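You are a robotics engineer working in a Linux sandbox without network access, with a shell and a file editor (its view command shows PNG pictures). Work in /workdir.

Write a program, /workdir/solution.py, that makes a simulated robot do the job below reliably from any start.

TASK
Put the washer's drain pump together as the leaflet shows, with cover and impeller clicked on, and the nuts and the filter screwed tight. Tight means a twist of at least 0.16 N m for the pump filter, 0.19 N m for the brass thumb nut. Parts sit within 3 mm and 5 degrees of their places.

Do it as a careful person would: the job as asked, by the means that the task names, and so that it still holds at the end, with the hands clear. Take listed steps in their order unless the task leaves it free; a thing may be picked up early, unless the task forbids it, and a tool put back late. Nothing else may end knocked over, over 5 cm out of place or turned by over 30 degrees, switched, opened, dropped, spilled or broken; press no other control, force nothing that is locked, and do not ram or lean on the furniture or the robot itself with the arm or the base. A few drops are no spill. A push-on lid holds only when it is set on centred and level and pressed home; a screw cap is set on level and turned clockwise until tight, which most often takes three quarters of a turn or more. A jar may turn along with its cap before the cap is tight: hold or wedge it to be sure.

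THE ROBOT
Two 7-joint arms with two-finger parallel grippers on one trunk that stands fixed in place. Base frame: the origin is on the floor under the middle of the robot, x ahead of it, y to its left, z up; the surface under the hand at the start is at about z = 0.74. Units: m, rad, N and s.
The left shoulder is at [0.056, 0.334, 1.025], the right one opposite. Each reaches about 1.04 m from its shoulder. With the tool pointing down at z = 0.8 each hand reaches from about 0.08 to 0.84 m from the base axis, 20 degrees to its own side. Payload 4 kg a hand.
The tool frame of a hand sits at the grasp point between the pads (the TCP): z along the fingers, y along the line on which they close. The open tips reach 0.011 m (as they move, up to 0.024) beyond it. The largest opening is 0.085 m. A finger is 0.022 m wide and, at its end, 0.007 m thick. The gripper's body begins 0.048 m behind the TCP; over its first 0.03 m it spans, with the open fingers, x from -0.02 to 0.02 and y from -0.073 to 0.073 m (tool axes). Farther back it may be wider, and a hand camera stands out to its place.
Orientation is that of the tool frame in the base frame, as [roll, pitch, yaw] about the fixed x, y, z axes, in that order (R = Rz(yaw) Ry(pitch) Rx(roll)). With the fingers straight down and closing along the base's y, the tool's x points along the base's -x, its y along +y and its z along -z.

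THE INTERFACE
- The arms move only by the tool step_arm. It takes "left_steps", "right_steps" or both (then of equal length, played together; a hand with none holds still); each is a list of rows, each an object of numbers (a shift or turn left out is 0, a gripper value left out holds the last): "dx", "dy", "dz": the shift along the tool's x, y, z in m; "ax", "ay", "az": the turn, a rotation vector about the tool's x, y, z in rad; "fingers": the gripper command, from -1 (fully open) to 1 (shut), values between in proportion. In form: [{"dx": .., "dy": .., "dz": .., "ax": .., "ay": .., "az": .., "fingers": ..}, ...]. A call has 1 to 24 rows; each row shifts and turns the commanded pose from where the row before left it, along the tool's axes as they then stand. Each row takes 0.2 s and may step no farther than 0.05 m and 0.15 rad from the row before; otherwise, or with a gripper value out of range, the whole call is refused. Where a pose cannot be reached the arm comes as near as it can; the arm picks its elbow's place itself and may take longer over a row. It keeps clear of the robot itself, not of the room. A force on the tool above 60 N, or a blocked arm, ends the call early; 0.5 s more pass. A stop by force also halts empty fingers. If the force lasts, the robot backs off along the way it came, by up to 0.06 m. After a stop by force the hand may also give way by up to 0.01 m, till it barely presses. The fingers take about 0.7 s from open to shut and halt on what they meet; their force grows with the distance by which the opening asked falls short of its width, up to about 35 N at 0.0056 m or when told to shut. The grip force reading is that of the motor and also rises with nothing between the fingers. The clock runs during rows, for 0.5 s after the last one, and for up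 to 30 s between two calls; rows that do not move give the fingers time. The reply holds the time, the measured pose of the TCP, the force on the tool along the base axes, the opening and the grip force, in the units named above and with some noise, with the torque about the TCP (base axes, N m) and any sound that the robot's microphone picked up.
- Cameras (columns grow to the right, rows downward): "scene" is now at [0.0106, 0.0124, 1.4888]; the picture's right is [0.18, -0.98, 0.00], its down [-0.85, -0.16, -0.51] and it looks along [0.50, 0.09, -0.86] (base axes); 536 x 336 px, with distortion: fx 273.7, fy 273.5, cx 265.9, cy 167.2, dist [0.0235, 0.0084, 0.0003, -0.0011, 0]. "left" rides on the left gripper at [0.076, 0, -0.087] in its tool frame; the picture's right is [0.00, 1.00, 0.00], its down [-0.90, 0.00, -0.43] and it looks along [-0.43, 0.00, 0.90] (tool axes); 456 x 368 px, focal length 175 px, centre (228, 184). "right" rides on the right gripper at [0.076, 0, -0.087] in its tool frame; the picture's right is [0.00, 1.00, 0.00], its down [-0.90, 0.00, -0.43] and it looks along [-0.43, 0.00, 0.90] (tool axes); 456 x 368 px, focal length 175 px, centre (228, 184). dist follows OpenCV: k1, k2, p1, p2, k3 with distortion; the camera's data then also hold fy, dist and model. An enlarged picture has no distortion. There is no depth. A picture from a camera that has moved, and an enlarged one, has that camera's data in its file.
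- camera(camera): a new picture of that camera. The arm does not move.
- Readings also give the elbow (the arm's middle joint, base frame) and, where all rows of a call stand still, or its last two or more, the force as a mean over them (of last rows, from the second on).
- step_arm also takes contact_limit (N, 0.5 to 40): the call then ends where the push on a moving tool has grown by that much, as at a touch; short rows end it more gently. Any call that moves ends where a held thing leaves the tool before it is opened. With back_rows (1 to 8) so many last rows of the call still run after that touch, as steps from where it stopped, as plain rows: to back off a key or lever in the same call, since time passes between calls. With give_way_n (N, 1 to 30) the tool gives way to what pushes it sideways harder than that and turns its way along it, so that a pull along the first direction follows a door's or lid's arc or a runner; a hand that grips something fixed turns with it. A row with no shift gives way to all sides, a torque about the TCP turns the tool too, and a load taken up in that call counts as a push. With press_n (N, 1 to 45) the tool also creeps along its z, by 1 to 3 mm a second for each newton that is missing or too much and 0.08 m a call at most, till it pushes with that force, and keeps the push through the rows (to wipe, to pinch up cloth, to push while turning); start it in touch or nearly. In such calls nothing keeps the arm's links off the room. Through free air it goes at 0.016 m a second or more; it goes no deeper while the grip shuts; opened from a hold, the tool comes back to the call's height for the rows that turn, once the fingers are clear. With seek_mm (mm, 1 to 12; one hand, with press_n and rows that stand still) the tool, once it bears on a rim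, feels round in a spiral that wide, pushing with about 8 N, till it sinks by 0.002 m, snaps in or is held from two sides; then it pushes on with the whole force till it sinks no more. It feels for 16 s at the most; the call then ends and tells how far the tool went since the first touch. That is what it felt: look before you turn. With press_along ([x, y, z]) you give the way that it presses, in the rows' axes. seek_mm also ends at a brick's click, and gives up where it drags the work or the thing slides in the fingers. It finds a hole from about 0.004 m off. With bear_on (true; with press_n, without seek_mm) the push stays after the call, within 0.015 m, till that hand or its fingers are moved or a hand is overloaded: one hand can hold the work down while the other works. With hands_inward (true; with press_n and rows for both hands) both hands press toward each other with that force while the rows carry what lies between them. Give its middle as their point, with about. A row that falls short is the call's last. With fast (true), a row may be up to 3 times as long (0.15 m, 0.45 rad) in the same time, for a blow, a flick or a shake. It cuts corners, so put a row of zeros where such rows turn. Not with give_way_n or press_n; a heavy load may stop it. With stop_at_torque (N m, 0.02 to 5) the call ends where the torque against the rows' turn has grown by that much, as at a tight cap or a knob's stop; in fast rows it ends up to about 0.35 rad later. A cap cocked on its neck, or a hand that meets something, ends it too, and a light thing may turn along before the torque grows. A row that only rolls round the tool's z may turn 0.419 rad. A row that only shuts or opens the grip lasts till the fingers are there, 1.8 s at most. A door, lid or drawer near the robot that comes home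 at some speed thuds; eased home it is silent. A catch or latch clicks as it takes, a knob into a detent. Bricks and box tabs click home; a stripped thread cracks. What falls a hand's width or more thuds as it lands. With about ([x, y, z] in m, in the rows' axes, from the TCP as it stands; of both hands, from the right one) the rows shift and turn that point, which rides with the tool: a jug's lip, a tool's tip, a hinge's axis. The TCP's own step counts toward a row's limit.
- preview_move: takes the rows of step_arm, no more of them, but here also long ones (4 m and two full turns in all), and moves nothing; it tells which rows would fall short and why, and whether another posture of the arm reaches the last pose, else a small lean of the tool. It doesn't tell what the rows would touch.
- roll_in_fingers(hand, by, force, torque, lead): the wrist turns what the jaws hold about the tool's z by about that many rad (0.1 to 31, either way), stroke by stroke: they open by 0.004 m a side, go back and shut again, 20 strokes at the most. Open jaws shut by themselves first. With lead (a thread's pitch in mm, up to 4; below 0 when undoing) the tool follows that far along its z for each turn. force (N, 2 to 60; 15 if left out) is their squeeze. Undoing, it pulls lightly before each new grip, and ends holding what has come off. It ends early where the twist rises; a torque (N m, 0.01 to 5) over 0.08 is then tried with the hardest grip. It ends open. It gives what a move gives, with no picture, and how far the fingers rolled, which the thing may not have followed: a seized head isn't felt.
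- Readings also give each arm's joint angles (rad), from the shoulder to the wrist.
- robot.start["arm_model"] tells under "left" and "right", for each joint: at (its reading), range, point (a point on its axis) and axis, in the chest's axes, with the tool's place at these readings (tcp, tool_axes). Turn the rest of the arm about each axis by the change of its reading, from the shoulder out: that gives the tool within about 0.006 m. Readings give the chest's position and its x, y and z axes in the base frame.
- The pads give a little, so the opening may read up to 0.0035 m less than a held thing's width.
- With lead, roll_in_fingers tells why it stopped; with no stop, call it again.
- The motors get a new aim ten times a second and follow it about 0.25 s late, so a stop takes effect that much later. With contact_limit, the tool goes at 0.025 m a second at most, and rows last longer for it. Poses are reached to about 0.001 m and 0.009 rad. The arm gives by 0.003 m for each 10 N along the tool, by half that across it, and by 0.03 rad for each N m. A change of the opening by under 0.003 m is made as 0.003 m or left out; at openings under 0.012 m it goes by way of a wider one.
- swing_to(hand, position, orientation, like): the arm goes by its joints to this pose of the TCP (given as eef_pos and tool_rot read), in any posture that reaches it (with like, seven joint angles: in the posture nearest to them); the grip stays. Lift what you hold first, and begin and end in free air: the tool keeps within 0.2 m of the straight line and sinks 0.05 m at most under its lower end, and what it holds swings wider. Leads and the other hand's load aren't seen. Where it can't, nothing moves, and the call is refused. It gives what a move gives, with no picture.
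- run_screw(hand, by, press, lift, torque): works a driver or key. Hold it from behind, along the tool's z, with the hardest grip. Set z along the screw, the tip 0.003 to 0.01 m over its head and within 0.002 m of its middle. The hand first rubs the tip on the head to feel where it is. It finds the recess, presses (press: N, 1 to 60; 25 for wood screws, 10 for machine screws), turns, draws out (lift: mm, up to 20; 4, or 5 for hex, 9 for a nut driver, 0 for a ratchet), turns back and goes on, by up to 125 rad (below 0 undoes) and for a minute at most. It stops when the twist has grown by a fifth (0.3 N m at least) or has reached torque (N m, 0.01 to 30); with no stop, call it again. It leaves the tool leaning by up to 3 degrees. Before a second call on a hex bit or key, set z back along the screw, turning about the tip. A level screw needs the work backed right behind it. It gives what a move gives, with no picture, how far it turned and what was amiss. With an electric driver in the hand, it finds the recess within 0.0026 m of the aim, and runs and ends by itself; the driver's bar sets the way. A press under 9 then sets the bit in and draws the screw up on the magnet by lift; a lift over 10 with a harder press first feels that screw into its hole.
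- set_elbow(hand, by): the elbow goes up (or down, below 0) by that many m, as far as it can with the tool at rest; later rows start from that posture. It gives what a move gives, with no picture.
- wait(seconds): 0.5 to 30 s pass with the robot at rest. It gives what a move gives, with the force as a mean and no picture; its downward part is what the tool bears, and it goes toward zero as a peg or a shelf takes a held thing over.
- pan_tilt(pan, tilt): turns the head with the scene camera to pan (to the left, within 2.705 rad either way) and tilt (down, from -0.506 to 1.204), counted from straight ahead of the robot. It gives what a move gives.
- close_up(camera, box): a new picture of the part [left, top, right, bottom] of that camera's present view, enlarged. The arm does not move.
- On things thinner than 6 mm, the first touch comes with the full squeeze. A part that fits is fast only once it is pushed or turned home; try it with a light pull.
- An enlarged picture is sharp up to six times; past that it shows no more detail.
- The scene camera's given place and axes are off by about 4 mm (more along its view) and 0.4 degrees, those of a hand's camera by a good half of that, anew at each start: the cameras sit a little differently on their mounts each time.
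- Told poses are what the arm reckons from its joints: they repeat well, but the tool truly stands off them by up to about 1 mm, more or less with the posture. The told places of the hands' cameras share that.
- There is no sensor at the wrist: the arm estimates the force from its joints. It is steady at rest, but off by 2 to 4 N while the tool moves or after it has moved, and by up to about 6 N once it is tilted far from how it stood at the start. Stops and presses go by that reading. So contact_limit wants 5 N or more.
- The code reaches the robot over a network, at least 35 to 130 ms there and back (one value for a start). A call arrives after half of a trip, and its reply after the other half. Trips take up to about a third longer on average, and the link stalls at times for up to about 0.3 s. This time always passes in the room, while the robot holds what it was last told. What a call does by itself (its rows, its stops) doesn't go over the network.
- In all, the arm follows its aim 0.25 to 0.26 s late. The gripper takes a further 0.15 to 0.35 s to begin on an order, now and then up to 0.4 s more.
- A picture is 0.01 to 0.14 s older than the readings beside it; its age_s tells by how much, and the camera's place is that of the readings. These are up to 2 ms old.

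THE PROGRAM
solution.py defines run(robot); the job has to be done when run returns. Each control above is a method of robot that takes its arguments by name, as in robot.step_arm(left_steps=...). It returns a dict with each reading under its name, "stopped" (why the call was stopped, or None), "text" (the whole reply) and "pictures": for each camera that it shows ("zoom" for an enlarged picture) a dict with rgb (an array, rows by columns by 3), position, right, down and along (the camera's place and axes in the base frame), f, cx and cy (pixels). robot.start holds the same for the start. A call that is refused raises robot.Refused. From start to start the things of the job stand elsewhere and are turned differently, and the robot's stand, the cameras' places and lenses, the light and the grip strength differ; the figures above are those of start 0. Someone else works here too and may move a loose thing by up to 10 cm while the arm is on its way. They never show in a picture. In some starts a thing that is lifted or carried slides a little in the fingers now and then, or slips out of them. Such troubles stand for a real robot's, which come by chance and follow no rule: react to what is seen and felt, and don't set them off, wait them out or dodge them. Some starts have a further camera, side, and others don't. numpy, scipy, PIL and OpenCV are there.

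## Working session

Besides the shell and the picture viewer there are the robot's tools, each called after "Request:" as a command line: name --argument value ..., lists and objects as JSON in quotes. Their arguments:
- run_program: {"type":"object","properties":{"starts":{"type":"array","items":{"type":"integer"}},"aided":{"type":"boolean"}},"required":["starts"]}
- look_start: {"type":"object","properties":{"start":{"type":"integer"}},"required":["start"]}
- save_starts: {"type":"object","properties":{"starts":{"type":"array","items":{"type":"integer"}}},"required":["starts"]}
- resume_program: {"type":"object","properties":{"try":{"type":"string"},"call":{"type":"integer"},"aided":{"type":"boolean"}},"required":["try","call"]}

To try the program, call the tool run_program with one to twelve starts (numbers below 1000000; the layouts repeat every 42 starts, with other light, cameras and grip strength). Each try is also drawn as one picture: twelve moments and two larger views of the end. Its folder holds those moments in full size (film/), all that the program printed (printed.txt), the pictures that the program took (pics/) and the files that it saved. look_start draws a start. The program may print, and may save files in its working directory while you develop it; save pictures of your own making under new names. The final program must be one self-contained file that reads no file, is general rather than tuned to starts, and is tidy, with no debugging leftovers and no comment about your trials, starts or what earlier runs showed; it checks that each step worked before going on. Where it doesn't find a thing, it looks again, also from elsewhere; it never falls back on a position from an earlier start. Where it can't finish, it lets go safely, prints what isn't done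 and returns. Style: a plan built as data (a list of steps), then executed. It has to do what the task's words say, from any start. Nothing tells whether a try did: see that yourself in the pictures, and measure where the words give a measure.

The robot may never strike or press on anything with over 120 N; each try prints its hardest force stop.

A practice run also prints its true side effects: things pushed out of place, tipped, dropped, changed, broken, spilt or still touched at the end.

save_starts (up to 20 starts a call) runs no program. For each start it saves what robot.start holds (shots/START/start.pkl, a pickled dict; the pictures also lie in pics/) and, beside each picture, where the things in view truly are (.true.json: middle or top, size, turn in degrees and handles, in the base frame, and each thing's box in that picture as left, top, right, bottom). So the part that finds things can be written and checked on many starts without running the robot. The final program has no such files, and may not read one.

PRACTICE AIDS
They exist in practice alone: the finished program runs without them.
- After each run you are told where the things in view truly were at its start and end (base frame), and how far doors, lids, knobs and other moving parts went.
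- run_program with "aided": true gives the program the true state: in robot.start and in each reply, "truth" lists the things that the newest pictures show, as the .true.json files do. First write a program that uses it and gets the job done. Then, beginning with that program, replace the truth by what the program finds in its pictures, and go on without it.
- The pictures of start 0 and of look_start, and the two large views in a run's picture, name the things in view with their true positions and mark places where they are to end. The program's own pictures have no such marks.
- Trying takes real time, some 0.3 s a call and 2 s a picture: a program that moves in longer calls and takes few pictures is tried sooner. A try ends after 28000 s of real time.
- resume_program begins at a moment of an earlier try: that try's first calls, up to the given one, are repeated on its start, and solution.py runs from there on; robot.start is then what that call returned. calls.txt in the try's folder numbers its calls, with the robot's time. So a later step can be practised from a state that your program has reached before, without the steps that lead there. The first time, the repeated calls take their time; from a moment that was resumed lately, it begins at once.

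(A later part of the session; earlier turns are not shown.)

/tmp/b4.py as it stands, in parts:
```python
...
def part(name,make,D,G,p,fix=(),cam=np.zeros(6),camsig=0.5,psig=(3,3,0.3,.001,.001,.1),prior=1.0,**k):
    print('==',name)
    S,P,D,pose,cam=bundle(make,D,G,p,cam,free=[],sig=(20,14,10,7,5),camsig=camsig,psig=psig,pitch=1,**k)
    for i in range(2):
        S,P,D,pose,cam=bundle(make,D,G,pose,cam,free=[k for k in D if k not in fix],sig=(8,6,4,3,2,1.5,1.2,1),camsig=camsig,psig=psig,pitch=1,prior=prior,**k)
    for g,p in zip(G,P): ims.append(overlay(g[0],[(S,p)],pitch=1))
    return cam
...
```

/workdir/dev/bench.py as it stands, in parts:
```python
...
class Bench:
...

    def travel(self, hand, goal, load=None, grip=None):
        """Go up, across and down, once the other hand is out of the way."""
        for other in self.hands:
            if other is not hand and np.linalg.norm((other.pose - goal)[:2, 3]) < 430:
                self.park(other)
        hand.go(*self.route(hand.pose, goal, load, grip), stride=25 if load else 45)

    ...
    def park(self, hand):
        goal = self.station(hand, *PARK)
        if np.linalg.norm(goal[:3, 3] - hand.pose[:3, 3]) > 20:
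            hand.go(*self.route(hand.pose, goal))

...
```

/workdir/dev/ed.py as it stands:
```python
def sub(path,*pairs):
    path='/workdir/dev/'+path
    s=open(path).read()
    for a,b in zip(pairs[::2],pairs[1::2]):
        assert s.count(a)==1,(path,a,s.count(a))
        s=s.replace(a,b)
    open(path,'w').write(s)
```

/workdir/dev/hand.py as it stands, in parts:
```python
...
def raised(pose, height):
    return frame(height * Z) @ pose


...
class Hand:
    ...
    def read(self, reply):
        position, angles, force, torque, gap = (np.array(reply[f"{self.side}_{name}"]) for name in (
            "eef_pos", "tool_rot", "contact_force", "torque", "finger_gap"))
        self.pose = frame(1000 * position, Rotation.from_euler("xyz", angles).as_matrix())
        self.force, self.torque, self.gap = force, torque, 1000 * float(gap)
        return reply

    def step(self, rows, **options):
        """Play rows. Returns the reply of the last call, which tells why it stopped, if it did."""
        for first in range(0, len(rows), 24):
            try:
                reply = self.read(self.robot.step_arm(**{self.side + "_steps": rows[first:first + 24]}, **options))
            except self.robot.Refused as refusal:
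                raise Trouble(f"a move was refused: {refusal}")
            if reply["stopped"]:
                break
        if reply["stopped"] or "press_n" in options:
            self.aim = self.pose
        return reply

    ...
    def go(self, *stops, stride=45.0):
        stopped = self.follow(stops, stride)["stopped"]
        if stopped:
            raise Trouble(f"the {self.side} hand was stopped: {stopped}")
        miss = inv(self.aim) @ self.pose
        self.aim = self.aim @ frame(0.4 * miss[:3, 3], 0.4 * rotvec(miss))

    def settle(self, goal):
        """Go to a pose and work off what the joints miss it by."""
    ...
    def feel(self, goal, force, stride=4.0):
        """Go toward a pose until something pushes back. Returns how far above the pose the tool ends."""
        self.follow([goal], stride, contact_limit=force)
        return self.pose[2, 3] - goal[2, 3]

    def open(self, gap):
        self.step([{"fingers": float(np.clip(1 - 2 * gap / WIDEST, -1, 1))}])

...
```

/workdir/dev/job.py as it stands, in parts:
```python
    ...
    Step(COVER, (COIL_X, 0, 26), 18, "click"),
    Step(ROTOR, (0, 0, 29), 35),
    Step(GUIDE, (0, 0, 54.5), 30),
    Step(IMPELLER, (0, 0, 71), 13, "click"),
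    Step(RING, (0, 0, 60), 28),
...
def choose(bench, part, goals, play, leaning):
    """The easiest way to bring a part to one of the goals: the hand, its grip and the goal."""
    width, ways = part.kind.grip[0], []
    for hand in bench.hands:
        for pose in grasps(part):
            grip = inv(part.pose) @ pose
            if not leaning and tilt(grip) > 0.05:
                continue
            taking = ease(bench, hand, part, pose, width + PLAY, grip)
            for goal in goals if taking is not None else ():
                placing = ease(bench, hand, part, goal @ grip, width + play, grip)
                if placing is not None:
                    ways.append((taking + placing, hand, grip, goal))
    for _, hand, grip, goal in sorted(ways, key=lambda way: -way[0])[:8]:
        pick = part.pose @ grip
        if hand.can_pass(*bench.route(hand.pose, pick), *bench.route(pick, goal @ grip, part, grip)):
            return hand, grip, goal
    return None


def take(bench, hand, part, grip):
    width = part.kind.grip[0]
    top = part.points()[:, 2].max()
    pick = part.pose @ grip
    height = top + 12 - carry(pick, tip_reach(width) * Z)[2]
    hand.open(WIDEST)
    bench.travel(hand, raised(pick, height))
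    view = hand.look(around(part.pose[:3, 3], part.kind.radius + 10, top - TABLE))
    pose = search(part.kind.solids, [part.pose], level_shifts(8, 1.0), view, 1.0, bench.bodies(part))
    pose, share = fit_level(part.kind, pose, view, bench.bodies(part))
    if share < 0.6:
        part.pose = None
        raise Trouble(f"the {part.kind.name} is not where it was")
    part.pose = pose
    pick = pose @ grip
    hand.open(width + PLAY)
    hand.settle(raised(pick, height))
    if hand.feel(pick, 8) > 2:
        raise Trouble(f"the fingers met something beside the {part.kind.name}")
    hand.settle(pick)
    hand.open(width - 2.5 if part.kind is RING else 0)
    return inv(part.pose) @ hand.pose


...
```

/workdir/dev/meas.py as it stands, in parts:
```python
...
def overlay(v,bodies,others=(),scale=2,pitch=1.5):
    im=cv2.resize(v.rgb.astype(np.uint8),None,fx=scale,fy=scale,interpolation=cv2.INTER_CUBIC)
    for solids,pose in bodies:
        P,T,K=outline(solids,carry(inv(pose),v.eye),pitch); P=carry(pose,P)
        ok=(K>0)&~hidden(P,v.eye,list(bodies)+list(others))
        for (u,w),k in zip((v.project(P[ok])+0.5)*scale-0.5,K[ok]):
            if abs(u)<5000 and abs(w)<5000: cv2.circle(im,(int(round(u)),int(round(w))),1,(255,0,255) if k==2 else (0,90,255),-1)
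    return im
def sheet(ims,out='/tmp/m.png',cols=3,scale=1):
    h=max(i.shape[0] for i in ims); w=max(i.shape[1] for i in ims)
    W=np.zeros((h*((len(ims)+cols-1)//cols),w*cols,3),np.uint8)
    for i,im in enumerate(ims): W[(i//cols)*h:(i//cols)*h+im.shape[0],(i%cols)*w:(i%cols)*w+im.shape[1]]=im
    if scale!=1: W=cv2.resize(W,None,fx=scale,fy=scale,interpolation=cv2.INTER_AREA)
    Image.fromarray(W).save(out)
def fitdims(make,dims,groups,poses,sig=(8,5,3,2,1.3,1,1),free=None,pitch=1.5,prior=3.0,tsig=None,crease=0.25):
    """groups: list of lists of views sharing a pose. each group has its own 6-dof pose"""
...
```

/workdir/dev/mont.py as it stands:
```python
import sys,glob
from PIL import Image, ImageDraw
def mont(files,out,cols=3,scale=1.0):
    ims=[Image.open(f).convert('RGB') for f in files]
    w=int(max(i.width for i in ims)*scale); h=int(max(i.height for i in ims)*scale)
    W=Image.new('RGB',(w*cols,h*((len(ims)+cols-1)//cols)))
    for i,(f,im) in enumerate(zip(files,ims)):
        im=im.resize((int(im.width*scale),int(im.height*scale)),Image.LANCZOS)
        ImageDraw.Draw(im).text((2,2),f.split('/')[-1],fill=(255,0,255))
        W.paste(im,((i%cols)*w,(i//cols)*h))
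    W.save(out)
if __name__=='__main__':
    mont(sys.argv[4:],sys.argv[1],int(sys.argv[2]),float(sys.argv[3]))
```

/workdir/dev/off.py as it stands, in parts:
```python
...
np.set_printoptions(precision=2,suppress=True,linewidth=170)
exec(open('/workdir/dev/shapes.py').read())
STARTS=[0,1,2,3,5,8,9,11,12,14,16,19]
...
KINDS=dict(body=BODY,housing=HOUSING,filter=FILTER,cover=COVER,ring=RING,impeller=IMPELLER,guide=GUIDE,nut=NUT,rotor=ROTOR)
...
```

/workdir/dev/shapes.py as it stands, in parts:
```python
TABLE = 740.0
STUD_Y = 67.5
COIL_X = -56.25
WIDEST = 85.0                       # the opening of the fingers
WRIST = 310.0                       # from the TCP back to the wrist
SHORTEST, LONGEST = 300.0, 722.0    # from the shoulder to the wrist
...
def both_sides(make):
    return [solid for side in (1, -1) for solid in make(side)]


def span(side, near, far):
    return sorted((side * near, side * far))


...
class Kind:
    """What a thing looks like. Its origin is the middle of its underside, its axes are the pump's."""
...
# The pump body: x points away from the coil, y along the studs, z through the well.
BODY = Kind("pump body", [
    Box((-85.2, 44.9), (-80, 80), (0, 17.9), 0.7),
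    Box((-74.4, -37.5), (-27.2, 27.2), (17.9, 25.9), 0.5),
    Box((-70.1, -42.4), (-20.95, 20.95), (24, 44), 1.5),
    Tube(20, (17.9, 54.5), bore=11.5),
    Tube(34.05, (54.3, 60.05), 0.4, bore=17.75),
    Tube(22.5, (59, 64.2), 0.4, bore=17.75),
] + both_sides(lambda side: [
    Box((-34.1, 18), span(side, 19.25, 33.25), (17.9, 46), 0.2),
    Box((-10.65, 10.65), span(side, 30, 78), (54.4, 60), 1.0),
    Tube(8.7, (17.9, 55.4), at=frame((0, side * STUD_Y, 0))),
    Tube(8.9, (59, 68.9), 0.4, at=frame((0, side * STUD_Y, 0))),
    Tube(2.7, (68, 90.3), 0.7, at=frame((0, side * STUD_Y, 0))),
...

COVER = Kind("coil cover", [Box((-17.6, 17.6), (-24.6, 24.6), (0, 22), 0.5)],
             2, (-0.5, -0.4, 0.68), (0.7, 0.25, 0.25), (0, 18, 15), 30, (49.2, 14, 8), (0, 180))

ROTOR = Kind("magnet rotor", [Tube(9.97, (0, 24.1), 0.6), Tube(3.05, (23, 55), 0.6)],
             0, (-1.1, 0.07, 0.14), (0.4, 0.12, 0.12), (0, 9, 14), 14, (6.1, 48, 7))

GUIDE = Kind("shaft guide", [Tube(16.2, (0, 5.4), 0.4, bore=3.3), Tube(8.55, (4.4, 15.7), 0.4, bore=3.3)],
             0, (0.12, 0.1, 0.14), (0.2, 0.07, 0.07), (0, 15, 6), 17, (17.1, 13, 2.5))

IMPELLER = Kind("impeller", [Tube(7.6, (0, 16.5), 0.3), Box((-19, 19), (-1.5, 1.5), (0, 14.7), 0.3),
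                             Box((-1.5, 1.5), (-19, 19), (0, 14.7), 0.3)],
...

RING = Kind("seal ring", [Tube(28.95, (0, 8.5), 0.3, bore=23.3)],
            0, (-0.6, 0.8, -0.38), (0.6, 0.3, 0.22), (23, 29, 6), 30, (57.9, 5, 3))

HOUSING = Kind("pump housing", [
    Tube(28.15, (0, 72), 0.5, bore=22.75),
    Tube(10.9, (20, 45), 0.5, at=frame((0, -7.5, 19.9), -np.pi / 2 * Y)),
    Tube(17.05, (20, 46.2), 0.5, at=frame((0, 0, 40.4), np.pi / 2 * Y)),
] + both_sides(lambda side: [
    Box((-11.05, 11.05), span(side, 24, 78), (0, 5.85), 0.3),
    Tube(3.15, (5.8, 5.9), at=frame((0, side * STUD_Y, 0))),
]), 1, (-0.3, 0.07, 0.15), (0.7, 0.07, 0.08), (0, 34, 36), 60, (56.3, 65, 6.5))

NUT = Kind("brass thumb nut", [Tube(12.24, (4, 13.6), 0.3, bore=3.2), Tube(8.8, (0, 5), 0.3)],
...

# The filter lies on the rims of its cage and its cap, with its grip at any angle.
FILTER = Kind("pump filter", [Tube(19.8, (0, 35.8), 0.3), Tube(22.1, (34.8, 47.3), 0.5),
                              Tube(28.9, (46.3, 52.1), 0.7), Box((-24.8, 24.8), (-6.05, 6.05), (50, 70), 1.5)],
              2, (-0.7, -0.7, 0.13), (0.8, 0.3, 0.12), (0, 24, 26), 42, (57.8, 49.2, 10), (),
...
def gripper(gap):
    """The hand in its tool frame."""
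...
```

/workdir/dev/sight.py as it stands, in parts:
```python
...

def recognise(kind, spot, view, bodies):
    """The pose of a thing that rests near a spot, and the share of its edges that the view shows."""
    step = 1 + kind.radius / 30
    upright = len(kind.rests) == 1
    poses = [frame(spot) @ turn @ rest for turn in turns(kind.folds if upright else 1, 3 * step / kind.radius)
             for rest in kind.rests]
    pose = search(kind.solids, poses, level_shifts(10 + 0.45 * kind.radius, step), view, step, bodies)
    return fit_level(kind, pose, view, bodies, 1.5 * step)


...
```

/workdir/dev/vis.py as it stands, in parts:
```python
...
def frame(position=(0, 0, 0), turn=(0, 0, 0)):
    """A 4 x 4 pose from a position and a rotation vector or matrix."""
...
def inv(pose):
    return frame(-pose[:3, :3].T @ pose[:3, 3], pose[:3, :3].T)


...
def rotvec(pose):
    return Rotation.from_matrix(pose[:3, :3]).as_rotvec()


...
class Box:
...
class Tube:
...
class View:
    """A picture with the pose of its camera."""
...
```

Request:
run_program --starts '[1,2,3,4]' --aided true

```text
start 1: the program crashed; ended at 305 s after 283 calls; force stops 0; side effects: none; picture: runs/010_start1/film.png
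truly, at the start (base frame, m): magnet rotor middle [0.403, 0.325, 0.767], turned -40.0 degrees; shaft guide middle [0.483, 0.268, 0.748], turned 151.0 degrees; seal ring middle [0.454, 0.184, 0.744], turned 112.0 degrees; pump housing middle [0.682, -0.103, 0.776], turned 91.0 degrees; coil cover middle [0.411, 0.088, 0.751], turned 120.0 degrees; impeller middle [0.628, 0.233, 0.748], turned -118.0 degrees; pump filter middle [0.457, -0.029, 0.766], turned 54.0 degrees; brass thumb nut middle [0.769, -0.24, 0.747], turned -149.0 degrees; brass thumb nut middle [0.484, 0.099, 0.747], turned 97.0 degrees
truly, at the end (base frame, m): magnet rotor middle [0.6, 0.07, 0.795], turned -99.0 degrees; shaft guide middle [0.6, 0.07, 0.802], turned 153.0 degrees; seal ring middle [0.455, 0.184, 0.744], turned 112.0 degrees; pump housing middle [0.6, 0.069, 0.845], turned -90.0 degrees; coil cover middle [0.544, 0.07, 0.777], turned 90.0 degrees; impeller middle [0.6, 0.07, 0.819], turned 165.0 degrees; pump filter middle [0.457, -0.029, 0.766], turned 54.0 degrees; brass thumb nut middle [0.769, -0.24, 0.747], turned -149.0 degrees; brass thumb nut middle [0.45, 0.09, 0.747], turned -113.0 degrees; drain pump leaflet middle [0.866, 0.017, 0.873], turned -90.0 degrees
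missing [] 31.3
cover l touch 1.3 seen [-55.9   0.   26.9] 1.00 tip 2.8 15 2.3 25 1.2 35 1.0 45 1.0 seen [-56.5   0.1  26. ] 0.96
rotor l touch -1.0 seen [ 0.1 -0.1 28. ] 0.89
guide l touch -0.5 seen [ 0.  -0.2 56.9] 0.74
impeller l touch 10.4 seek 0.5 [ 0.1 -0.3] seen [ 0.2 -0.2 72.2] 0.97 tip 2.5 15 2.3 25 1.1 35 1.0 45 1.0 seen [-0.3 -0.  71.2] 0.96
ring l touch 0.3 seen [ 0.5 -0.5 59.2] 0.30
TROUBLE pump housing no hand reaches the pump housing
housing r touch 1.2 seen [ 0.5 -0.6 69.7] 0.79
Traceback (most recent call last):
  File "solution.py", line 1025, in run
    one(bench, i, step, part); break
    ~~~^^^^^^^^^^^^^^^^^^^^^^
  File "solution.py", line 988, in one
    hand, grip, seat = bring(bench, part, step)
                       ~~~~~^^^^^^^^^^^^^^^^^^^
  File "solution.py", line 906, in bring
    hand, grip, seat = way
    ^^^^^^^^^^^^^^^^
TypeError: cannot unpack non-iterable NoneType object

start 2: the program ran to its end; ended at 416 s after 371 calls; force stops 0; side effects: none; picture: runs/010_start2/film.png
truly, at the start (base frame, m): magnet rotor middle [0.615, 0.171, 0.767], turned 29.0 degrees; shaft guide middle [0.762, -0.011, 0.748], turned -157.0 degrees; seal ring middle [0.486, 0.102, 0.744], turned -139.0 degrees; pump housing middle [0.559, -0.31, 0.776], turned -109.0 degrees; coil cover middle [0.735, 0.207, 0.751], turned -115.0 degrees; impeller middle [0.775, 0.07, 0.748], turned 33.0 degrees; pump filter middle [0.51, -0.084, 0.766], turned 54.0 degrees; brass thumb nut middle [0.616, 0.123, 0.747], turned -5.0 degrees; brass thumb nut middle [0.73, -0.172, 0.747], turned -158.0 degrees
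truly, at the end (base frame, m): magnet rotor middle [0.65, 0.02, 0.795], turned -16.0 degrees; shaft guide middle [0.65, 0.02, 0.802], turned -141.0 degrees; seal ring middle [0.491, 0.101, 0.744], turned -139.0 degrees; pump housing middle [0.65, 0.02, 0.845], turned -90.0 degrees; coil cover middle [0.594, 0.02, 0.777], turned -90.0 degrees; impeller middle [0.65, 0.02, 0.819], turned -75.0 degrees; pump filter middle [0.51, -0.084, 0.766], turned 54.0 degrees; brass thumb nut middle [0.65, 0.087, 0.828], turned -155.0 degrees; brass thumb nut middle [0.65, -0.047, 0.828], turned -180.0 degrees
missing [] 63.2
cover l touch 1.9 seen [-56.3  -0.1  27.3] 0.92 tip 3.8 15 3.1 25 1.9 35 1.8 45 1.7 seen [-56.9   0.1  26.2] 0.94
rotor l touch 22.4 seek -1.9 [-0.3 -0.1] seen [ 0.3  0.6 28.5] 0.83
guide l touch -0.7 seen [-0.3 -0.2 56.7] 0.58
impeller l touch 1.5 seen [ 0.1 -0.5 72.5] 0.94 tip 3.0 15 2.4 25 1.3 35 1.2 45 1.3 seen [-0.5 -0.1 71.1] 0.96
ring l touch 3.3 seen [ 0.6  0.8 60.5] 0.22
TROUBLE pump housing no hand reaches the pump housing
housing r touch 0.7 seen [ 0.1  0.1 69.8] 0.69
nut l touch 12.3 seek 4.4 [-1.2  0.8] turn 4.3 turn 4.2 turn 4.2 seen [-0.6 67.7 78.5] 0.26
nut r touch 12.6 seek 4.6 [-0.5 -0.7] turn 4.6 turn 4.5 turn 4.4 seen [  0.2 -67.4  78.7] 0.28

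start 3: the program crashed; ended at 213 s after 195 calls; force stops 0; side effects: none; picture: runs/010_start3/film.png
truly, at the start (base frame, m): magnet rotor middle [0.425, -0.079, 0.767], turned -108.0 degrees; shaft guide middle [0.348, 0.176, 0.748], turned -26.0 degrees; seal ring middle [0.65, 0.253, 0.744], turned 101.0 degrees; pump housing middle [0.643, -0.211, 0.776], turned -83.0 degrees; coil cover middle [0.624, 0.365, 0.751], turned 136.0 degrees; impeller middle [0.713, 0.078, 0.748], turned -163.0 degrees; pump filter middle [0.453, -0.238, 0.766], turned -147.0 degrees; brass thumb nut middle [0.674, -0.01, 0.747], turned 115.0 degrees; brass thumb nut middle [0.434, 0.026, 0.747], turned -147.0 degrees
truly, at the end (base frame, m): magnet rotor middle [0.6, 0.02, 0.795], turned -153.0 degrees; shaft guide middle [0.415, -0.061, 0.748], turned -25.0 degrees; seal ring middle [0.65, 0.253, 0.744], turned 101.0 degrees; pump housing middle [0.643, -0.211, 0.776], turned -83.0 degrees; coil cover middle [0.544, 0.02, 0.777], turned 90.0 degrees; impeller middle [0.713, 0.078, 0.748], turned -163.0 degrees; pump filter middle [0.453, -0.238, 0.766], turned -147.0 degrees; brass thumb nut middle [0.434, 0.026, 0.747], turned -147.0 degrees
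missing [] 72.6
cover l touch 1.3 seen [-56.1  -0.2  27.4] 0.99 tip 2.7 15 2.2 25 2.0 35 0.9 45 0.9 seen [-56.5  -0.2  26.4] 0.96
rotor l touch -1.0 seen [-0.4  0.2 28.2] 0.82
Traceback (most recent call last):
  File "solution.py", line 1025, in run
    one(bench, i, step, part); break
    ~~~^^^^^^^^^^^^^^^^^^^^^^
  File "solution.py", line 988, in one
    hand, grip, seat = bring(bench, part, step)
                       ~~~~~^^^^^^^^^^^^^^^^^^^
  File "solution.py", line 906, in bring
    hand, grip, seat = way
    ^^^^^^^^^^^^^^^^
TypeError: cannot unpack non-iterable NoneType object

start 4: the program ran to its end; ended at 427 s after 391 calls; force stops 0; side effects: none; picture: runs/010_start4/film.png
truly, at the start (base frame, m): magnet rotor middle [0.682, 0.372, 0.767], turned 120.0 degrees; shaft guide middle [0.684, -0.019, 0.748], turned -16.0 degrees; seal ring middle [0.716, 0.259, 0.744], turned 40.0 degrees; pump housing middle [0.641, -0.147, 0.776], turned -96.0 degrees; coil cover middle [0.457, 0.075, 0.751], turned 127.0 degrees; impeller middle [0.501, 0.2, 0.748], turned -134.0 degrees; pump filter middle [0.502, -0.184, 0.766], turned 174.0 degrees; brass thumb nut middle [0.713, 0.142, 0.747], turned 151.0 degrees; brass thumb nut middle [0.56, 0.192, 0.747], turned -150.0 degrees
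truly, at the end (base frame, m): magnet rotor middle [0.6, 0.07, 0.795], turned -150.0 degrees; shaft guide middle [0.6, 0.07, 0.802], turned -16.0 degrees; seal ring middle [0.715, 0.259, 0.744], turned 38.0 degrees; pump housing middle [0.6, 0.071, 0.845], turned -91.0 degrees; coil cover middle [0.544, 0.07, 0.777], turned 90.0 degrees; impeller middle [0.6, 0.07, 0.819], turned -120.0 degrees; pump filter middle [0.502, -0.184, 0.766], turned 174.0 degrees; brass thumb nut middle [0.6, 0.137, 0.828], turned 27.0 degrees; brass thumb nut middle [0.623, 0.177, 0.747], turned -145.0 degrees
missing [] 34.4
cover r touch 15.1 seek 0.7 [-0.2 -0.5] seen [-56.7  -0.4  26.8] 0.97 tip 2.7 15 2.2 25 0.9 35 0.8 45 0.7 seen [-56.9  -0.1  25.6] 0.96
TROUBLE magnet rotor no hand reaches the magnet rotor
rotor l touch -1.0 seen [-0.6  0.4 28.5] 0.86
TROUBLE shaft guide no hand reaches the shaft guide
guide r touch -0.9 seen [ 0.  -0.2 56.8] 0.66
TROUBLE impeller no hand reaches the impeller
impeller l touch 1.0 seen [ 0.7  0.2 72.3] 0.92 tip 2.7 15 2.4 25 1.2 35 1.1 45 1.0 seen [-0.1  0.2 71.4] 0.92
TROUBLE seal ring the seal ring is not where it was
TROUBLE seal ring the seal ring is not where it was
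housing r touch 20.2 seek -0.9 [ 0.3 -2.6] seen [-0.1 -2.3 67.9] 0.69
nut l touch 6.7 seek 4.8 [-0.3 -0.3] turn 4.7 turn 4.6 turn 4.4 seen [-0.4 67.4 80.5] 0.89
nut l touch 24.0 seek 23.8 [ 1.2 -3.8] turn 24.1 turn 23.8 turn 23.8 seen [ -1.  -68.5  75.6] 0.19
```

```bash
cd /workdir
grep -h "heard" runs/010_start*/log.txt | cut -c1-170 | head -8; echo; grep -h preview runs/010_start[134]/log.txt | cut -c1-200 | awk 'NR%8==1' | head -8; echo; sed -n '/STATE done3/,/STATE hover4/p' runs/010_start1/log.txt | cut -c1-120; echo; grep -A9 "hover0" runs/010_start1/log.txt | tail -0; sed -n '/STATE hover0/,/STATE done0/p' runs/010_start1/log.txt | grep press_n | cut -c1-150
```

```text
#59 t67 step_ l n5 {'press_n': 25} p[545.1  70.1  71.8] h0 f[-6.4  3.  23.9] tz-0.020 g0.0/30 heard: snap
#132 t158 step_ l n5 {'press_n': 25} p[601.4  68.5 111.3] h-60 f[-6.1  3.6 25.8] tz-0.070 g0.0/30 heard: snap
#97 t113 step_ l n5 {'press_n': 25} p[593.2  19.5  70.8] h0 f[-8.7  4.1 25.7] tz0.010 g0.0/29 heard: snap
#199 t240 step_ l n5 {'press_n': 25} p[649.6  20.6 110.3] h-120 f[-7.3  3.9 24.1] tz0.040 g0.0/28 heard: snap
#99 t109 step_ l n5 {'press_n': 35} p[543.9  19.7  70.8] h0 f[-9.3  6.5 35.4] tz-0.100 g0.0/21 heard: snap
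#61 t76 step_ r n5 {'press_n': 25} p[544.5  69.5  71.5] h-0 f[ -7.9 -10.2  25.1] tz0.230 g0.0/26 heard: snap
#224 t204 step_ l n5 {'press_n': 25} p[600.8  70.4 110.5] h15 f[-6.8  1.1 24.4] tz-0.070 g0.0/26 heard: snap

#160 preview right hand would fall short: row 7, 8, 9 (row 7: the arm would meet the other arm; short by 0.024 m and 0.384 rad; no clear posture reaches the last pose from here; it does with the tool 
#168 preview right hand would fall short: row 6, 7, 8 (row 6: the arm would meet the other arm; short by 0.092 m and 0.122 rad; another posture of the arm reaches the last pose)
#210 preview left hand would fall short: row 3, 4, 5, 6, 7 (row 3: the arm would meet the other arm; short by 0.115 m and 0.0 rad; no clear posture reaches the last pose from here; it does with the to
#218 preview left hand would fall short: row 3, 4 (row 3: the arm would meet the other arm; short by 0.115 m and 0.0 rad; another posture of the arm reaches the last pose)
#240 preview left hand would fall short: row 2, 3, 4, 5, 6 (row 2: the arm would meet the other arm; short by 0.114 m and 0.332 rad; another posture of the arm reaches the last pose)
#261 preview left hand would fall short: row 2, 3, 4, 5, 6, 7 (row 2: the arm would meet the other arm; short by 0.105 m and 0.087 rad; another posture of the arm reaches the last pose)
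#269 preview left hand would fall short: row 2, 3, 4, 5, 6 (row 2: the arm would meet the other arm; short by 0.106 m and 0.227 rad; no clear posture reaches the last pose from here; it does with the 
#137 preview right hand would fall short: row 6, 7 (row 6: the arm would meet the other arm; short by 0.282 m and 0.75 rad; no clear posture reaches the last pose from here; it does with the tool turn

STATE done3 after call 137
#139 t166 step_ l n1  p[601.6  69.  111.2] h-60 f[ 0.6  1.4 -0.6] tz-0.190 g85.2/0 
#140 t169 step_ l n11  p[452.3 185.6  17.8] h-0 f[-0.2  1.2  0.3] tz-0.050 g85.2/0 
   fit38 ring share 0.96 at [454.3 184.6  -0.6] rot [0. 0. 0.] moved [0.  0.1 0.6] [ 0.  0. -0.]
#142 t170 step_ l n1  p[452.1 185.9  18. ] h-0 f[-0.1  1.2  0.7] tz-0.050 g72.0/0 
#143 t171 step_ l n1  p[452.6 185.2  26.7] h-0 f[-0.1  1.4 -0.8] tz-0.060 g72.0/0 
#144 t172 step_ l n1  p[453.5 185.5  32. ] h-0 f[ 0.3  1.1 -0.6] tz-0.080 g72.0/0 
#145 t173 step_ l n1  p[453.3 184.8  34.3] h0 f[ 0.3  0.9 -0.3] tz-0.150 g72.0/0 
#146 t174 step_ l n5 {'contact_limit': 8} p[453.8 185.   17.7] h-0 f[-0.2  0.1 -0.1] tz-0.150 g72.0/0 
#147 t175 step_ l n1  p[453.8 185.   17.8] h-0 f[-0.2  0.1 -0.2] tz-0.150 g72.0/0 
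#148 t176 step_ l n1  p[454.1 184.7  18.9] h-0 f[-0.1  0.3 -0.6] tz-0.180 g72.0/0 
#149 t177 step_ l n1  p[455.1 185.1  19.8] h-0 f[ 0.2  0.2 -0.7] tz-0.160 g72.0/0 
#150 t178 step_ l n1  p[454.9 184.6  19.8] h-0 f[ 0.3  0.4 -0.5] tz-0.190 g56.4/1 
#151 t181 step_ l n14  p[600.9  68.8 113.3] h-15 f[0.1 1.1 0.9] tz-0.080 g56.0/0 
   fit39 body share 0.85 at [600.6  69.9  -1.2] rot [-0.1 -0.2 -0. ] moved [ 0.5  1.1 -0.1] [0.  0.1 0. ]
   fit40 ring share 0.19 at [599.8  68.7  92.3] rot [ -0.2  -0.4 -15. ] moved [-0.6  0.4  0.5] [-0.  0. -0.]
#154 t183 step_ l n1  p[601.6  70.3 111.3] h-15 f[0.1 0.1 1.2] tz-0.080 g56.0/0 
STATE hover4 after call 154

#58 t66 step_ l n5 {'press_n': 15} p[545.3  69.6  72.9] h0 f[-2.3  1.1 14.9] tz-0.030 g0.0/30 
#59 t67 step_ l n5 {'press_n': 25} p[545.1  70.1  71.8] h0 f[-6.4  3.  23.9] tz-0.020 g0.0/30 heard: snap
#60 t69 step_ l n5 {'press_n': 35} p[545.1  70.1  71.6] h0 f[-10.1   5.1  35.6] tz-0.020 g0.0/30 
#61 t70 step_ l n5 {'press_n': 45} p[545.1  70.1  71.6] h0 f[-13.3   7.   45.8] tz-0.020 g0.0/30 
```

```bash
cd /workdir
cat >> dev/off.py <<'E'
def load(pattern,name,caller=None,least=0.6):
    out=[]
    for f in sorted(glob.glob(pattern)):
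        d=pickle.load(open(f,'rb'))
        if d['name']!=name or d['share']<least or (caller and caller not in d['caller']): continue
        c=d['cam']; pic=dict(position=c[:3,3]/1000,right=c[:3,0],down=c[:3,1],along=c[:3,2],f=d['f'],cx=d['centre'][0]+.5,cy=d['centre'][1]+.5,rgb=cv2.imdecode(d['png'],1))
        v=View(pic,covers=[(gripper(round(d['gap'])),d['tool'])]); v.known=[(KINDS[n].solids,p) for n,p in d['others']]; v.others=v.known+list(v.covers); v.d=d; v.file=f
        out.append(v)
    return out
E
cat > /tmp/r.py <<'E'
exec(open('dev/off.py').read())
R='runs/010_*/fit*.pkl'
def table(name,make,dims,prior=0.5,**k):
    V=load(R,name,'take')+load(R,name,'recognise',0.75)[:4]
    P=[]
    for v in V:
        p=v.d['pose']; P.append(frame((*p[:2,3],TABLE),np.arctan2(p[1,0],p[0,0])*Z))
    print(name,len(V),end=' ')
    S,PS,D=fitdims(make,dims,[[v] for v in V],P,sig=(3,2,1.3),tsig=[3,3,.15,.001,.001,.1],prior=prior,pitch=2.0,**k)
    return [overlay(v,[(S,p)],scale=1,pitch=1.5) for v,p in zip(V[:2],PS)]
ims=[]
ims+=table('cover',lambda a,b,h,e:[Box((-a,a),(-b,b),(0,h),e)],dict(a=17.5,b=24.4,h=22,e=0.7))
ims+=table('rotor',lambda r,h,s,t:[Tube(r,(0,h),0.6),Tube(s,(23,t),0.6)],dict(r=9.97,h=24.1,s=3.05,t=55))
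ims+=table('guide',lambda r,h,s,t,b:[Tube(r,(0,h),0.4,bore=b),Tube(s,(4.4,t),0.4,bore=b)],dict(r=16.2,h=5.4,s=8.55,t=15.7,b=3.3))
ims+=table('impeller',lambda r,h,l,t,k:[Tube(r,(0,h),0.3),Box((-l,l),(-t,t),(0,k),0.3),Box((-t,t),(-l,l),(0,k),0.3)],dict(r=7.6,h=16.5,l=19,t=1.5,k=14.7))
ims+=table('ring',lambda r,h,b:[Tube(r,(0,h),0.3,bore=b)],dict(r=28.95,h=8.5,b=23.3))
ims+=table('nut',lambda r,a,h,b,c:[Tube(r,(a,h),0.3,bore=b),Tube(c,(0,5),0.3)],dict(r=12.24,a=4,h=13.6,b=3.2,c=8.8))
def hs(r,h,b,w,l,t,y,ro,lo,ri,li):
    return [Tube(r,(0,h),0.5,bore=b),Tube(ro,(20,lo),0.5,at=frame((0,-7.5,19.9),-np.pi/2*Y)),Tube(ri,(20,li),0.5,at=frame((0,0,40.4),np.pi/2*Y))]+both_sides(lambda s:[Box((-w,w),span(s,24,l),(0,t),0.3),Tube(3.15,(t-.05,t+.05),at=frame((0,s*y,0)))])
ims+=table('housing',hs,dict(r=28.15,h=72,b=22.75,w=11.05,l=78,t=5.85,y=67.5,ro=10.9,lo=45,ri=17.05,li=46.2))
sheet(ims,cols=5,scale=0.66)
E
timeout 570 python /tmp/r.py; python - <<'E'
import glob,json
seen={}
for f in glob.glob('/workdir/shots/0/pics/*.true.json'):
    for t in json.load(open(f))['things']: seen[t['name']]=t['size']
print(seen)
E
```

```text
cover 9 rms 0.266 a=17.26(0.07), b=24.24(0.05), h=21.86(0.14), e=0.48(0.22)
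rotor 8 rms 0.267 r=9.88(0.02), h=23.70(0.14), s=2.96(0.02), t=53.92(0.12)
guide 11 rms 0.392 r=15.94(0.02), h=5.56(0.10), s=8.38(0.02), t=15.84(0.09), b=3.37(0.03)
impeller 8 rms 0.277 r=7.47(0.03), h=16.10(0.12), l=18.79(0.03), t=1.43(0.02), k=14.78(0.11)
ring 8 rms 0.306 r=28.77(0.02), h=7.99(0.08), b=23.17(0.02)
nut 13 rms 0.501 r=11.97(0.03), a=3.77(0.26), h=13.53(0.25), b=3.82(0.03), c=9.21(0.22)
housing 7 rms 0.342 r=27.92(0.04), h=71.06(0.13), b=22.89(0.04), w=10.77(0.05), l=77.91(0.10), t=5.00(0.20), y=67.12(0.10), ro=10.46(0.11), lo=45.60(0.12), ri=16.93(0.07), li=45.67(0.08)
{'magnet rotor': [0.02, 0.02, 0.055], 'shaft guide': [0.032, 0.032, 0.016], 'seal ring': [0.058, 0.058, 0.009], 'pump housing': [0.156, 0.092, 0.072], 'coil cover': [0.049, 0.035, 0.022], 'impeller': [0.038, 0.038, 0.017], 'pump filter': [0.058, 0.058, 0.07], 'brass thumb nut': [0.025, 0.025, 0.014]}
```

View /tmp/m.png

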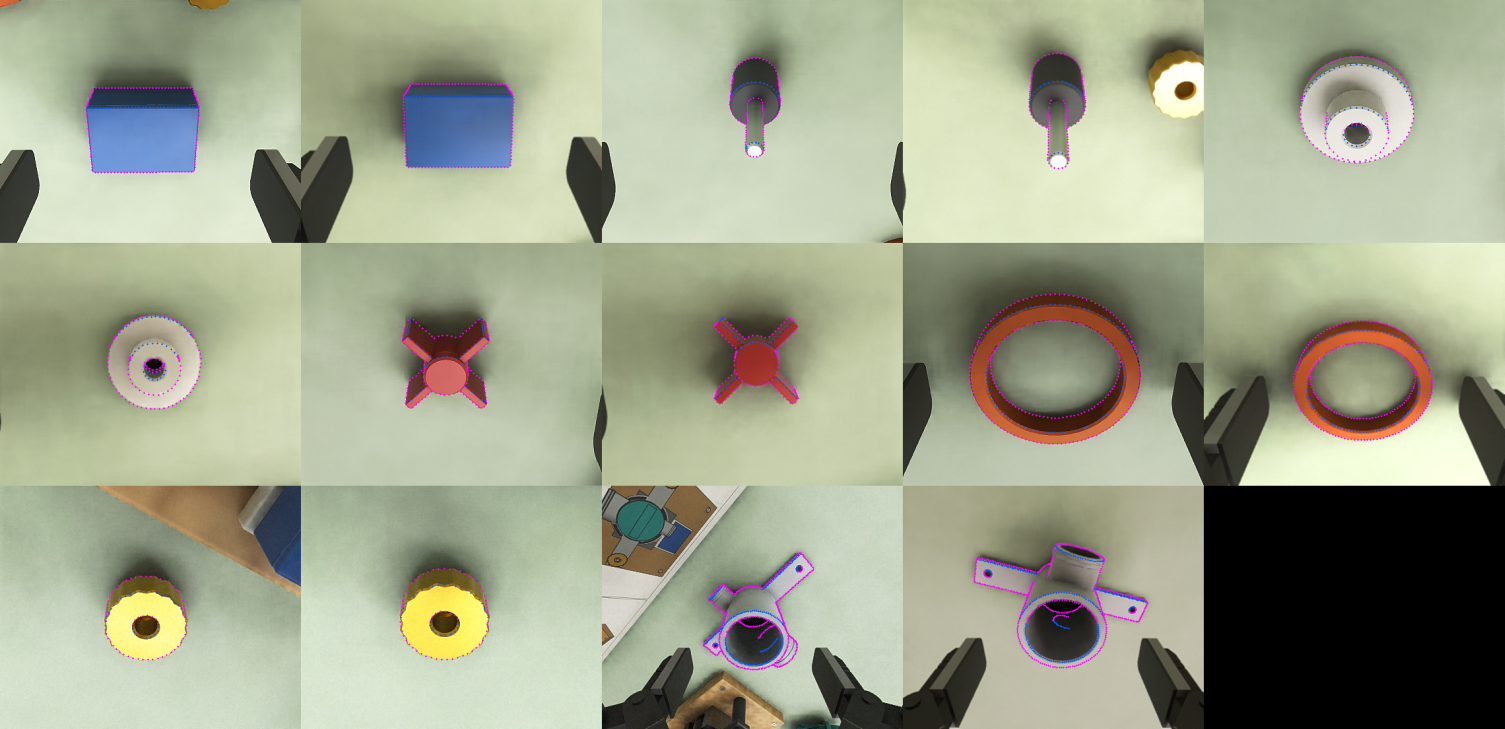

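```bash
cd /workdir && cat > /tmp/r2.py <<'E'
exec(open('dev/off.py').read())
R='runs/010_*/fit*.pkl'
V=load(R,'body','aim'); V=V[::2][:12]+load(R,'body','recognise',0.75)[:4]
P=[frame((*v.d['pose'][:2,3],TABLE),np.arctan2(v.d['pose'][1,0],v.d['pose'][0,0])*Z) for v in V]
def mk(x0,x1,w,t,fr,fz,br,bz,bb,y,bw,bl,sr,sz,r,top):
    return [Box((x0,x1),(-w,w),(0,t),0.7),Box((-74.3,-37.6),(-27.1,27.1),(t,25.9),0.5),Box((-70,-42.5),(-20.8,20.8),(24,44),1.5),Tube(20,(t,54.2),bore=11.5),
      Tube(fr,(54.2,fz),0.4,bore=bb),Tube(br,(59,bz),0.4,bore=bb)]+both_sides(lambda s:[Box((-34,18),span(s,19.25,33.1),(t,46),0.2),Box((-bw,bw),span(s,30,bl),(54.2,fz),1.0),
      Tube(8.7,(t,55.4),at=frame((0,s*y,0))),Tube(sr,(59,sz),0.4,at=frame((0,s*y,0))),Tube(r,(68,top),0.7,at=frame((0,s*y,0)))])
S,PS,D=fitdims(mk,dict(x0=-85,x1=45,w=80,t=17.9,fr=34,fz=60,br=22.5,bz=64.2,bb=17.7,y=67.3,bw=10.6,bl=78,sr=8.9,sz=68.9,r=2.7,top=90.3),[[v] for v in V],P,sig=(2,1.3),tsig=[3,3,.2,.001,.001,.1],prior=0.5,pitch=4.0)
print(np.array([p[:3,3] for p in PS]).T)
E
timeout 570 python /tmp/r2.py
```

```text
rms 0.354 x0=-84.53(0.10), x1=44.64(0.04), w=79.42(0.06), t=17.58(0.13), fr=33.77(0.04), fz=59.71(0.11), br=22.30(0.05), bz=63.55(0.14), bb=17.52(0.03), y=66.94(0.04), bw=10.50(0.03), bl=77.35(0.09), sr=8.83(0.04), sz=68.13(0.12), r=2.68(0.03), top=89.21(0.09)
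[[601.   600.97 600.96 650.05 650.46 650.42 650.66 650.84 650.22 600.25 597.93 600.43 601.25 649.67 600.39 601.26]
 [ 70.06  70.2   69.83  19.44  19.86  20.36  20.23  19.29  20.15  20.15  20.12  69.01  70.3   20.12  19.71  71.23]
 [740.43 740.25 740.29 738.99 739.49 739.58 739.62 739.99 739.95 739.74 740.04 740.25 740.05 739.67 740.22 740.03]]
```

```bash
cd /workdir && python - <<'E'
exec(open('/workdir/dev/ed.py').read())
s=open('dev/shapes.py').read()
a=s.index('BODY = Kind'); b=s.index('# The filter lies')
s=s[:a]+'''BODY = Kind("pump body", [
    Box((-84.6, 44.6), (-79.4, 79.4), (0, 17.6), 0.7),
    Box((-73.9, -37.4), (-27, 27), (17.6, 25.7), 0.5),
    Box((-69.6, -42.2), (-20.8, 20.8), (24, 43.7), 1.5),
    Tube(20, (17.6, 54), bore=11.4),
    Tube(33.8, (53.9, 59.7), 0.4, bore=17.5),
    Tube(22.3, (59, 63.6), 0.4, bore=17.5),
] + both_sides(lambda side: [
    Box((-33.8, 17.9), span(side, 19.1, 33), (17.6, 45.7), 0.2),
    Box((-10.5, 10.5), span(side, 30, 77.4), (54, 59.7), 1.0),
    Tube(8.6, (17.6, 55), at=frame((0, side * STUD_Y, 0))),
    Tube(8.8, (59, 68.2), 0.4, at=frame((0, side * STUD_Y, 0))),
    Tube(2.7, (67.5, 89.3), 0.7, at=frame((0, side * STUD_Y, 0))),
]), 1, (-0.3, 0.28, -0.16), (0.6, 0.09, 0.09), (35, 85, 18), 95)

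COVER = Kind("coil cover", [Box((-17.25, 17.25), (-24.25, 24.25), (0, 21.9), 0.5)],
             2, (-0.5, -0.4, 0.68), (0.7, 0.25, 0.25), (0, 18, 15), 30, (49, 14, 8), (0, 180))

ROTOR = Kind("magnet rotor", [Tube(9.9, (0, 23.7), 0.6), Tube(2.95, (23, 54), 0.6)],
             0, (-1.1, 0.07, 0.14), (0.4, 0.12, 0.12), (0, 9, 14), 14, (6, 48, 7))

GUIDE = Kind("shaft guide", [Tube(15.95, (0, 5.55), 0.4, bore=3.4), Tube(8.4, (4.4, 15.8), 0.4, bore=3.4)],
             0, (0.12, 0.1, 0.14), (0.2, 0.07, 0.07), (0, 15, 6), 17, (17, 13, 2.5))

IMPELLER = Kind("impeller", [Tube(7.5, (0, 16.1), 0.3), Box((-18.8, 18.8), (-1.45, 1.45), (0, 14.8), 0.3),
                             Box((-1.45, 1.45), (-18.8, 18.8), (0, 14.8), 0.3)],
                4, (-1.1, 1.25, 0.1), (0.7, 0.35, 0.18), (0, 10, 11), 19, (27, 9, 6), (45, 135, 225, 315))

RING = Kind("seal ring", [Tube(28.8, (0, 8), 0.3, bore=23.2)],
            0, (-0.6, 0.8, -0.38), (0.6, 0.3, 0.22), (23, 29, 6), 30, (58, 5, 3))

HOUSING = Kind("pump housing", [
    Tube(27.9, (0, 71.1), 0.5, bore=22.9),
    Tube(10.5, (26, 45.6), 0.5, at=frame((0, -7.5, 19.9), -np.pi / 2 * Y)),
    Tube(16.9, (23.5, 45.7), 0.5, at=frame((0, 0, 40.4), np.pi / 2 * Y)),
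] + both_sides(lambda side: [
    Box((-10.8, 10.8), span(side, 24, 77.9), (0, 5), 0.3),
    Tube(3.15, (4.95, 5.05), at=frame((0, side * STUD_Y, 0))),
]), 1, (-0.3, 0.07, 0.15), (0.7, 0.07, 0.08), (0, 34, 36), 60, (56, 65, 6.5))

NUT = Kind("brass thumb nut", [Tube(12, (3.8, 13.5), 0.3, bore=3.8), Tube(9.1, (0, 5), 0.3)],
           0, (-0.4, 0.36, -0.9), (0.8, 0.22, 0.35), (0, 11, 11), 13, (24.6, 9, 6))

'''+s[b:]
s=s.replace('STUD_Y = 67.5','STUD_Y = 67.0').replace('COIL_X = -56.25','COIL_X = -55.9')
s=s.replace("Tube(19.8, (0, 35.8), 0.3), Tube(22.1, (34.8, 47.3), 0.5)","Tube(19.65, (0, 35.8), 0.3), Tube(21.95, (34.6, 47.3), 0.5)").replace("Tube(28.9, (46.3, 52.1), 0.7), Box((-24.8, 24.8), (-6.05, 6.05), (50, 70), 1.5)","Tube(28.7, (46, 51.8), 0.7), Box((-24.6, 24.6), (-5.9, 5.9), (50, 69.6), 1.5)")
open('dev/shapes.py','w').write(s)
sub('hand.py','''        miss = inv(self.aim) @ self.pose
        self.aim = self.aim @ frame(0.4 * miss[:3, 3], 0.4 * rotvec(miss))
''','''        miss = inv(self.aim) @ self.pose
        trust = 0.4 if np.linalg.norm(miss[:3, 3]) < 1.5 else 1.0
        self.aim = self.aim @ frame(trust * miss[:3, 3], trust * rotvec(miss))
''','''        if reply["stopped"] or "press_n" in options:
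            self.aim = self.pose
''','''        if "press_n" in options and "seek_mm" not in options:
            self.aim = raised(self.pose, -SAG * options["press_n"])
        elif reply["stopped"]:
            self.aim = self.pose
''')
sub('shapes.py',"WRIST = 310.0 ","SAG = 0.55                          # how far a press leaves the arm's aim past the tool, for each newton\nWRIST = 310.0 ")
sub('bench.py','''        for other in self.hands:
            if other is not hand and np.linalg.norm((other.pose - goal)[:2, 3]) < 430:
                self.park(other)
        hand.go(''','''        self.make_way(hand, goal)
        hand.go(''','''    def travel(self''','''    def make_way(self, hand, *goals):
        for other in self.hands:
            if other is not hand and any(np.linalg.norm((other.pose - goal)[:2, 3]) < 430 for goal in goals):
                self.park(other)

    def travel(self''')
sub('job.py','''        pick = part.pose @ grip
        if hand.can_pass''','''        pick = part.pose @ grip
        bench.make_way(hand, pick, goal)
        if hand.can_pass''','width - 2.5 if','width - 6 if','(0, 0, 29), 35','(0, 0, 27.7), 36','(0, 0, 54.5), 30','(0, 0, 54), 29','(0, 0, 71), 13','(0, 0, 71), 12')
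E
grep -n "ring share\|nut share" runs/010_start4/log.txt | cut -c1-130 | tail -12; grep -B3 -A3 "hover7" runs/010_start4/log.txt | cut -c1-150 | head -4
```

```text
256:   fit51 ring share 0.99 at [714.7 261.5  -1.5] rot [0. 0. 0.] moved [ 0.7 -0.5 -1.5] [0. 0. 0.]
259:   fit52 ring share 0.97 at [714.4 260.9  -1.2] rot [ 0.  0. -0.] moved [-0.3  0.4  0.3] [0. 0. 0.]
272:   fit53 ring share 0.01 at [418.1  24.1  -1.6] rot [0. 0. 0.] moved [ 0.1  0.1 -0. ] [-0. -0. -0.]
317:   fit58 nut share 0.70 at [712.6 142.5  -1.7] rot [-0. -0. -0.] moved [-0.6  0.3 -1. ] [0. 0. 0.]
330:   fit59 nut share 0.81 at [450.3  30.   -1.4] rot [ -0.  -0. -30.] moved [-0.7  1.  -0.6] [-0. -0. -0.]
340:   fit61 nut share 0.89 at [599.4 138.8  93.9] rot [ -0.1  -0.2 -75. ] moved [ 0.4  0.3 -0. ] [ 0. -0. -0.]
351:   fit62 nut share 0.89 at [599.7 137.6  78.2] rot [  1.2   0.5 -75. ] moved [ 0.  -0.4  5.5] [0.5 1.2 0. ]
356:   fit63 nut share 0.84 at [560.2 193.3  -1.3] rot [-0. -0.  0.] moved [-1.   0.  -0.6] [-0. -0. -0.]
367:   fit65 nut share 0.26 at [600.9  -3.1  97.3] rot [ -0.    0.1 -74.7] moved [ 5.  -0.2 -4.7] [-0.   0.  -0.1]
370:   fit67 nut share 0.33 at [599.8  -0.7  95.7] rot [ -0.1  -0.4 -74.5] moved [ 4.5 -0.3 -4.2] [ 0.   0.  -0.3]
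375:   fit69 nut share 0.35 at [600.4   0.3  97. ] rot [ -0.4  -0.7 -74.8] moved [ 1.5  0.2 -1.8] [0.  0.  0.3]
388:   fit70 nut share 0.19 at [598.9   2.8  73.5] rot [  0.2  -0.1 -74.7] moved [ 0.7 -1.2  0.6] [0.2 0.4 0.1]
#379 t395 step_ l n1  p[600.4  11.7 113.1] h-90 f[-0.4 -7.  11.9] tz0.040 g0.0/29 
#380 t396 step_ l n1  p[600.4  11.8 113. ] h-90 f[-1.3 -7.6 14.3] tz0.040 g0.0/29 
#381 t397 step_ l n1  p[600.4  11.9 112.9] h-90 f[-1.1 -8.3 16.5] tz0.190 g0.0/28 
STATE hover7 after call 381
```

```bash
cd /workdir && sed -n '356,366p' runs/010_start4/log.txt | cut -c1-170; cd runs/010_start4; python ../../dev/mont.py /tmp/m.png 4 0.5 fit061*.jpg fit062*.jpg fit063*.jpg fit064*.jpg fit065*.jpg fit060*.jpg ../010_start2/fit0[5-9]*nut.jpg 2>&1; python - <<'E'
from PIL import Image
im=Image.open('/tmp/m.png'); im.crop((0,0,im.width,min(im.height,552))).save('/tmp/m.png')
E
```

```text
   fit63 nut share 0.84 at [560.2 193.3  -1.3] rot [-0. -0.  0.] moved [-1.   0.  -0.6] [-0. -0. -0.]
#360 t379 step_ l n1  p[557.6 192.1  46. ] h-15 f[-1.3 -1.8  0.4] tz-0.010 g38.4/0 
#361 t380 step_ l n1  p[558.9 192.   46.2] h-15 f[-1.3 -3.2  1.3] tz0.120 g38.4/0 
#362 t381 step_ l n1  p[559.9 192.5  47.3] h-15 f[ 0.4 -2.   0.1] tz-0.160 g38.4/0 
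#363 t381 step_ l n1  p[559.7 192.6  46.9] h-15 f[ 0.3 -1.   0.3] tz-0.080 g38.4/0 
#364 t383 step_ l n6 {'contact_limit': 8} p[559.  194.   25.5] h-15 f[-1.2 -1.6  0.7] tz0.120 g38.4/0 
#365 t384 step_ l n1  p[559.2 193.9  25.9] h-15 f[-1.2 -1.5  0.7] tz0.130 g38.4/0 
#366 t385 step_ l n1  p[560.2 193.8  26. ] h-15 f[-1.2  0.   0.1] tz0.140 g38.4/0 
#367 t386 step_ l n1  p[560.3 193.6  25.6] h-15 f[-0.8 -1.1 -0.4] tz0.230 g0.0/29 
#368 t390 step_ l n20  p[601.    1.8 119.5] h-90 f[-1.5 -0.9  0.6] tz0.190 g0.0/28 
   fit64 body share 0.87 at [600.   70.8  -2.4] rot [-0.2 -0.1 -0. ] moved [-0.4  0.8 -0.2] [-0.1 -0.1 -0.2]
```

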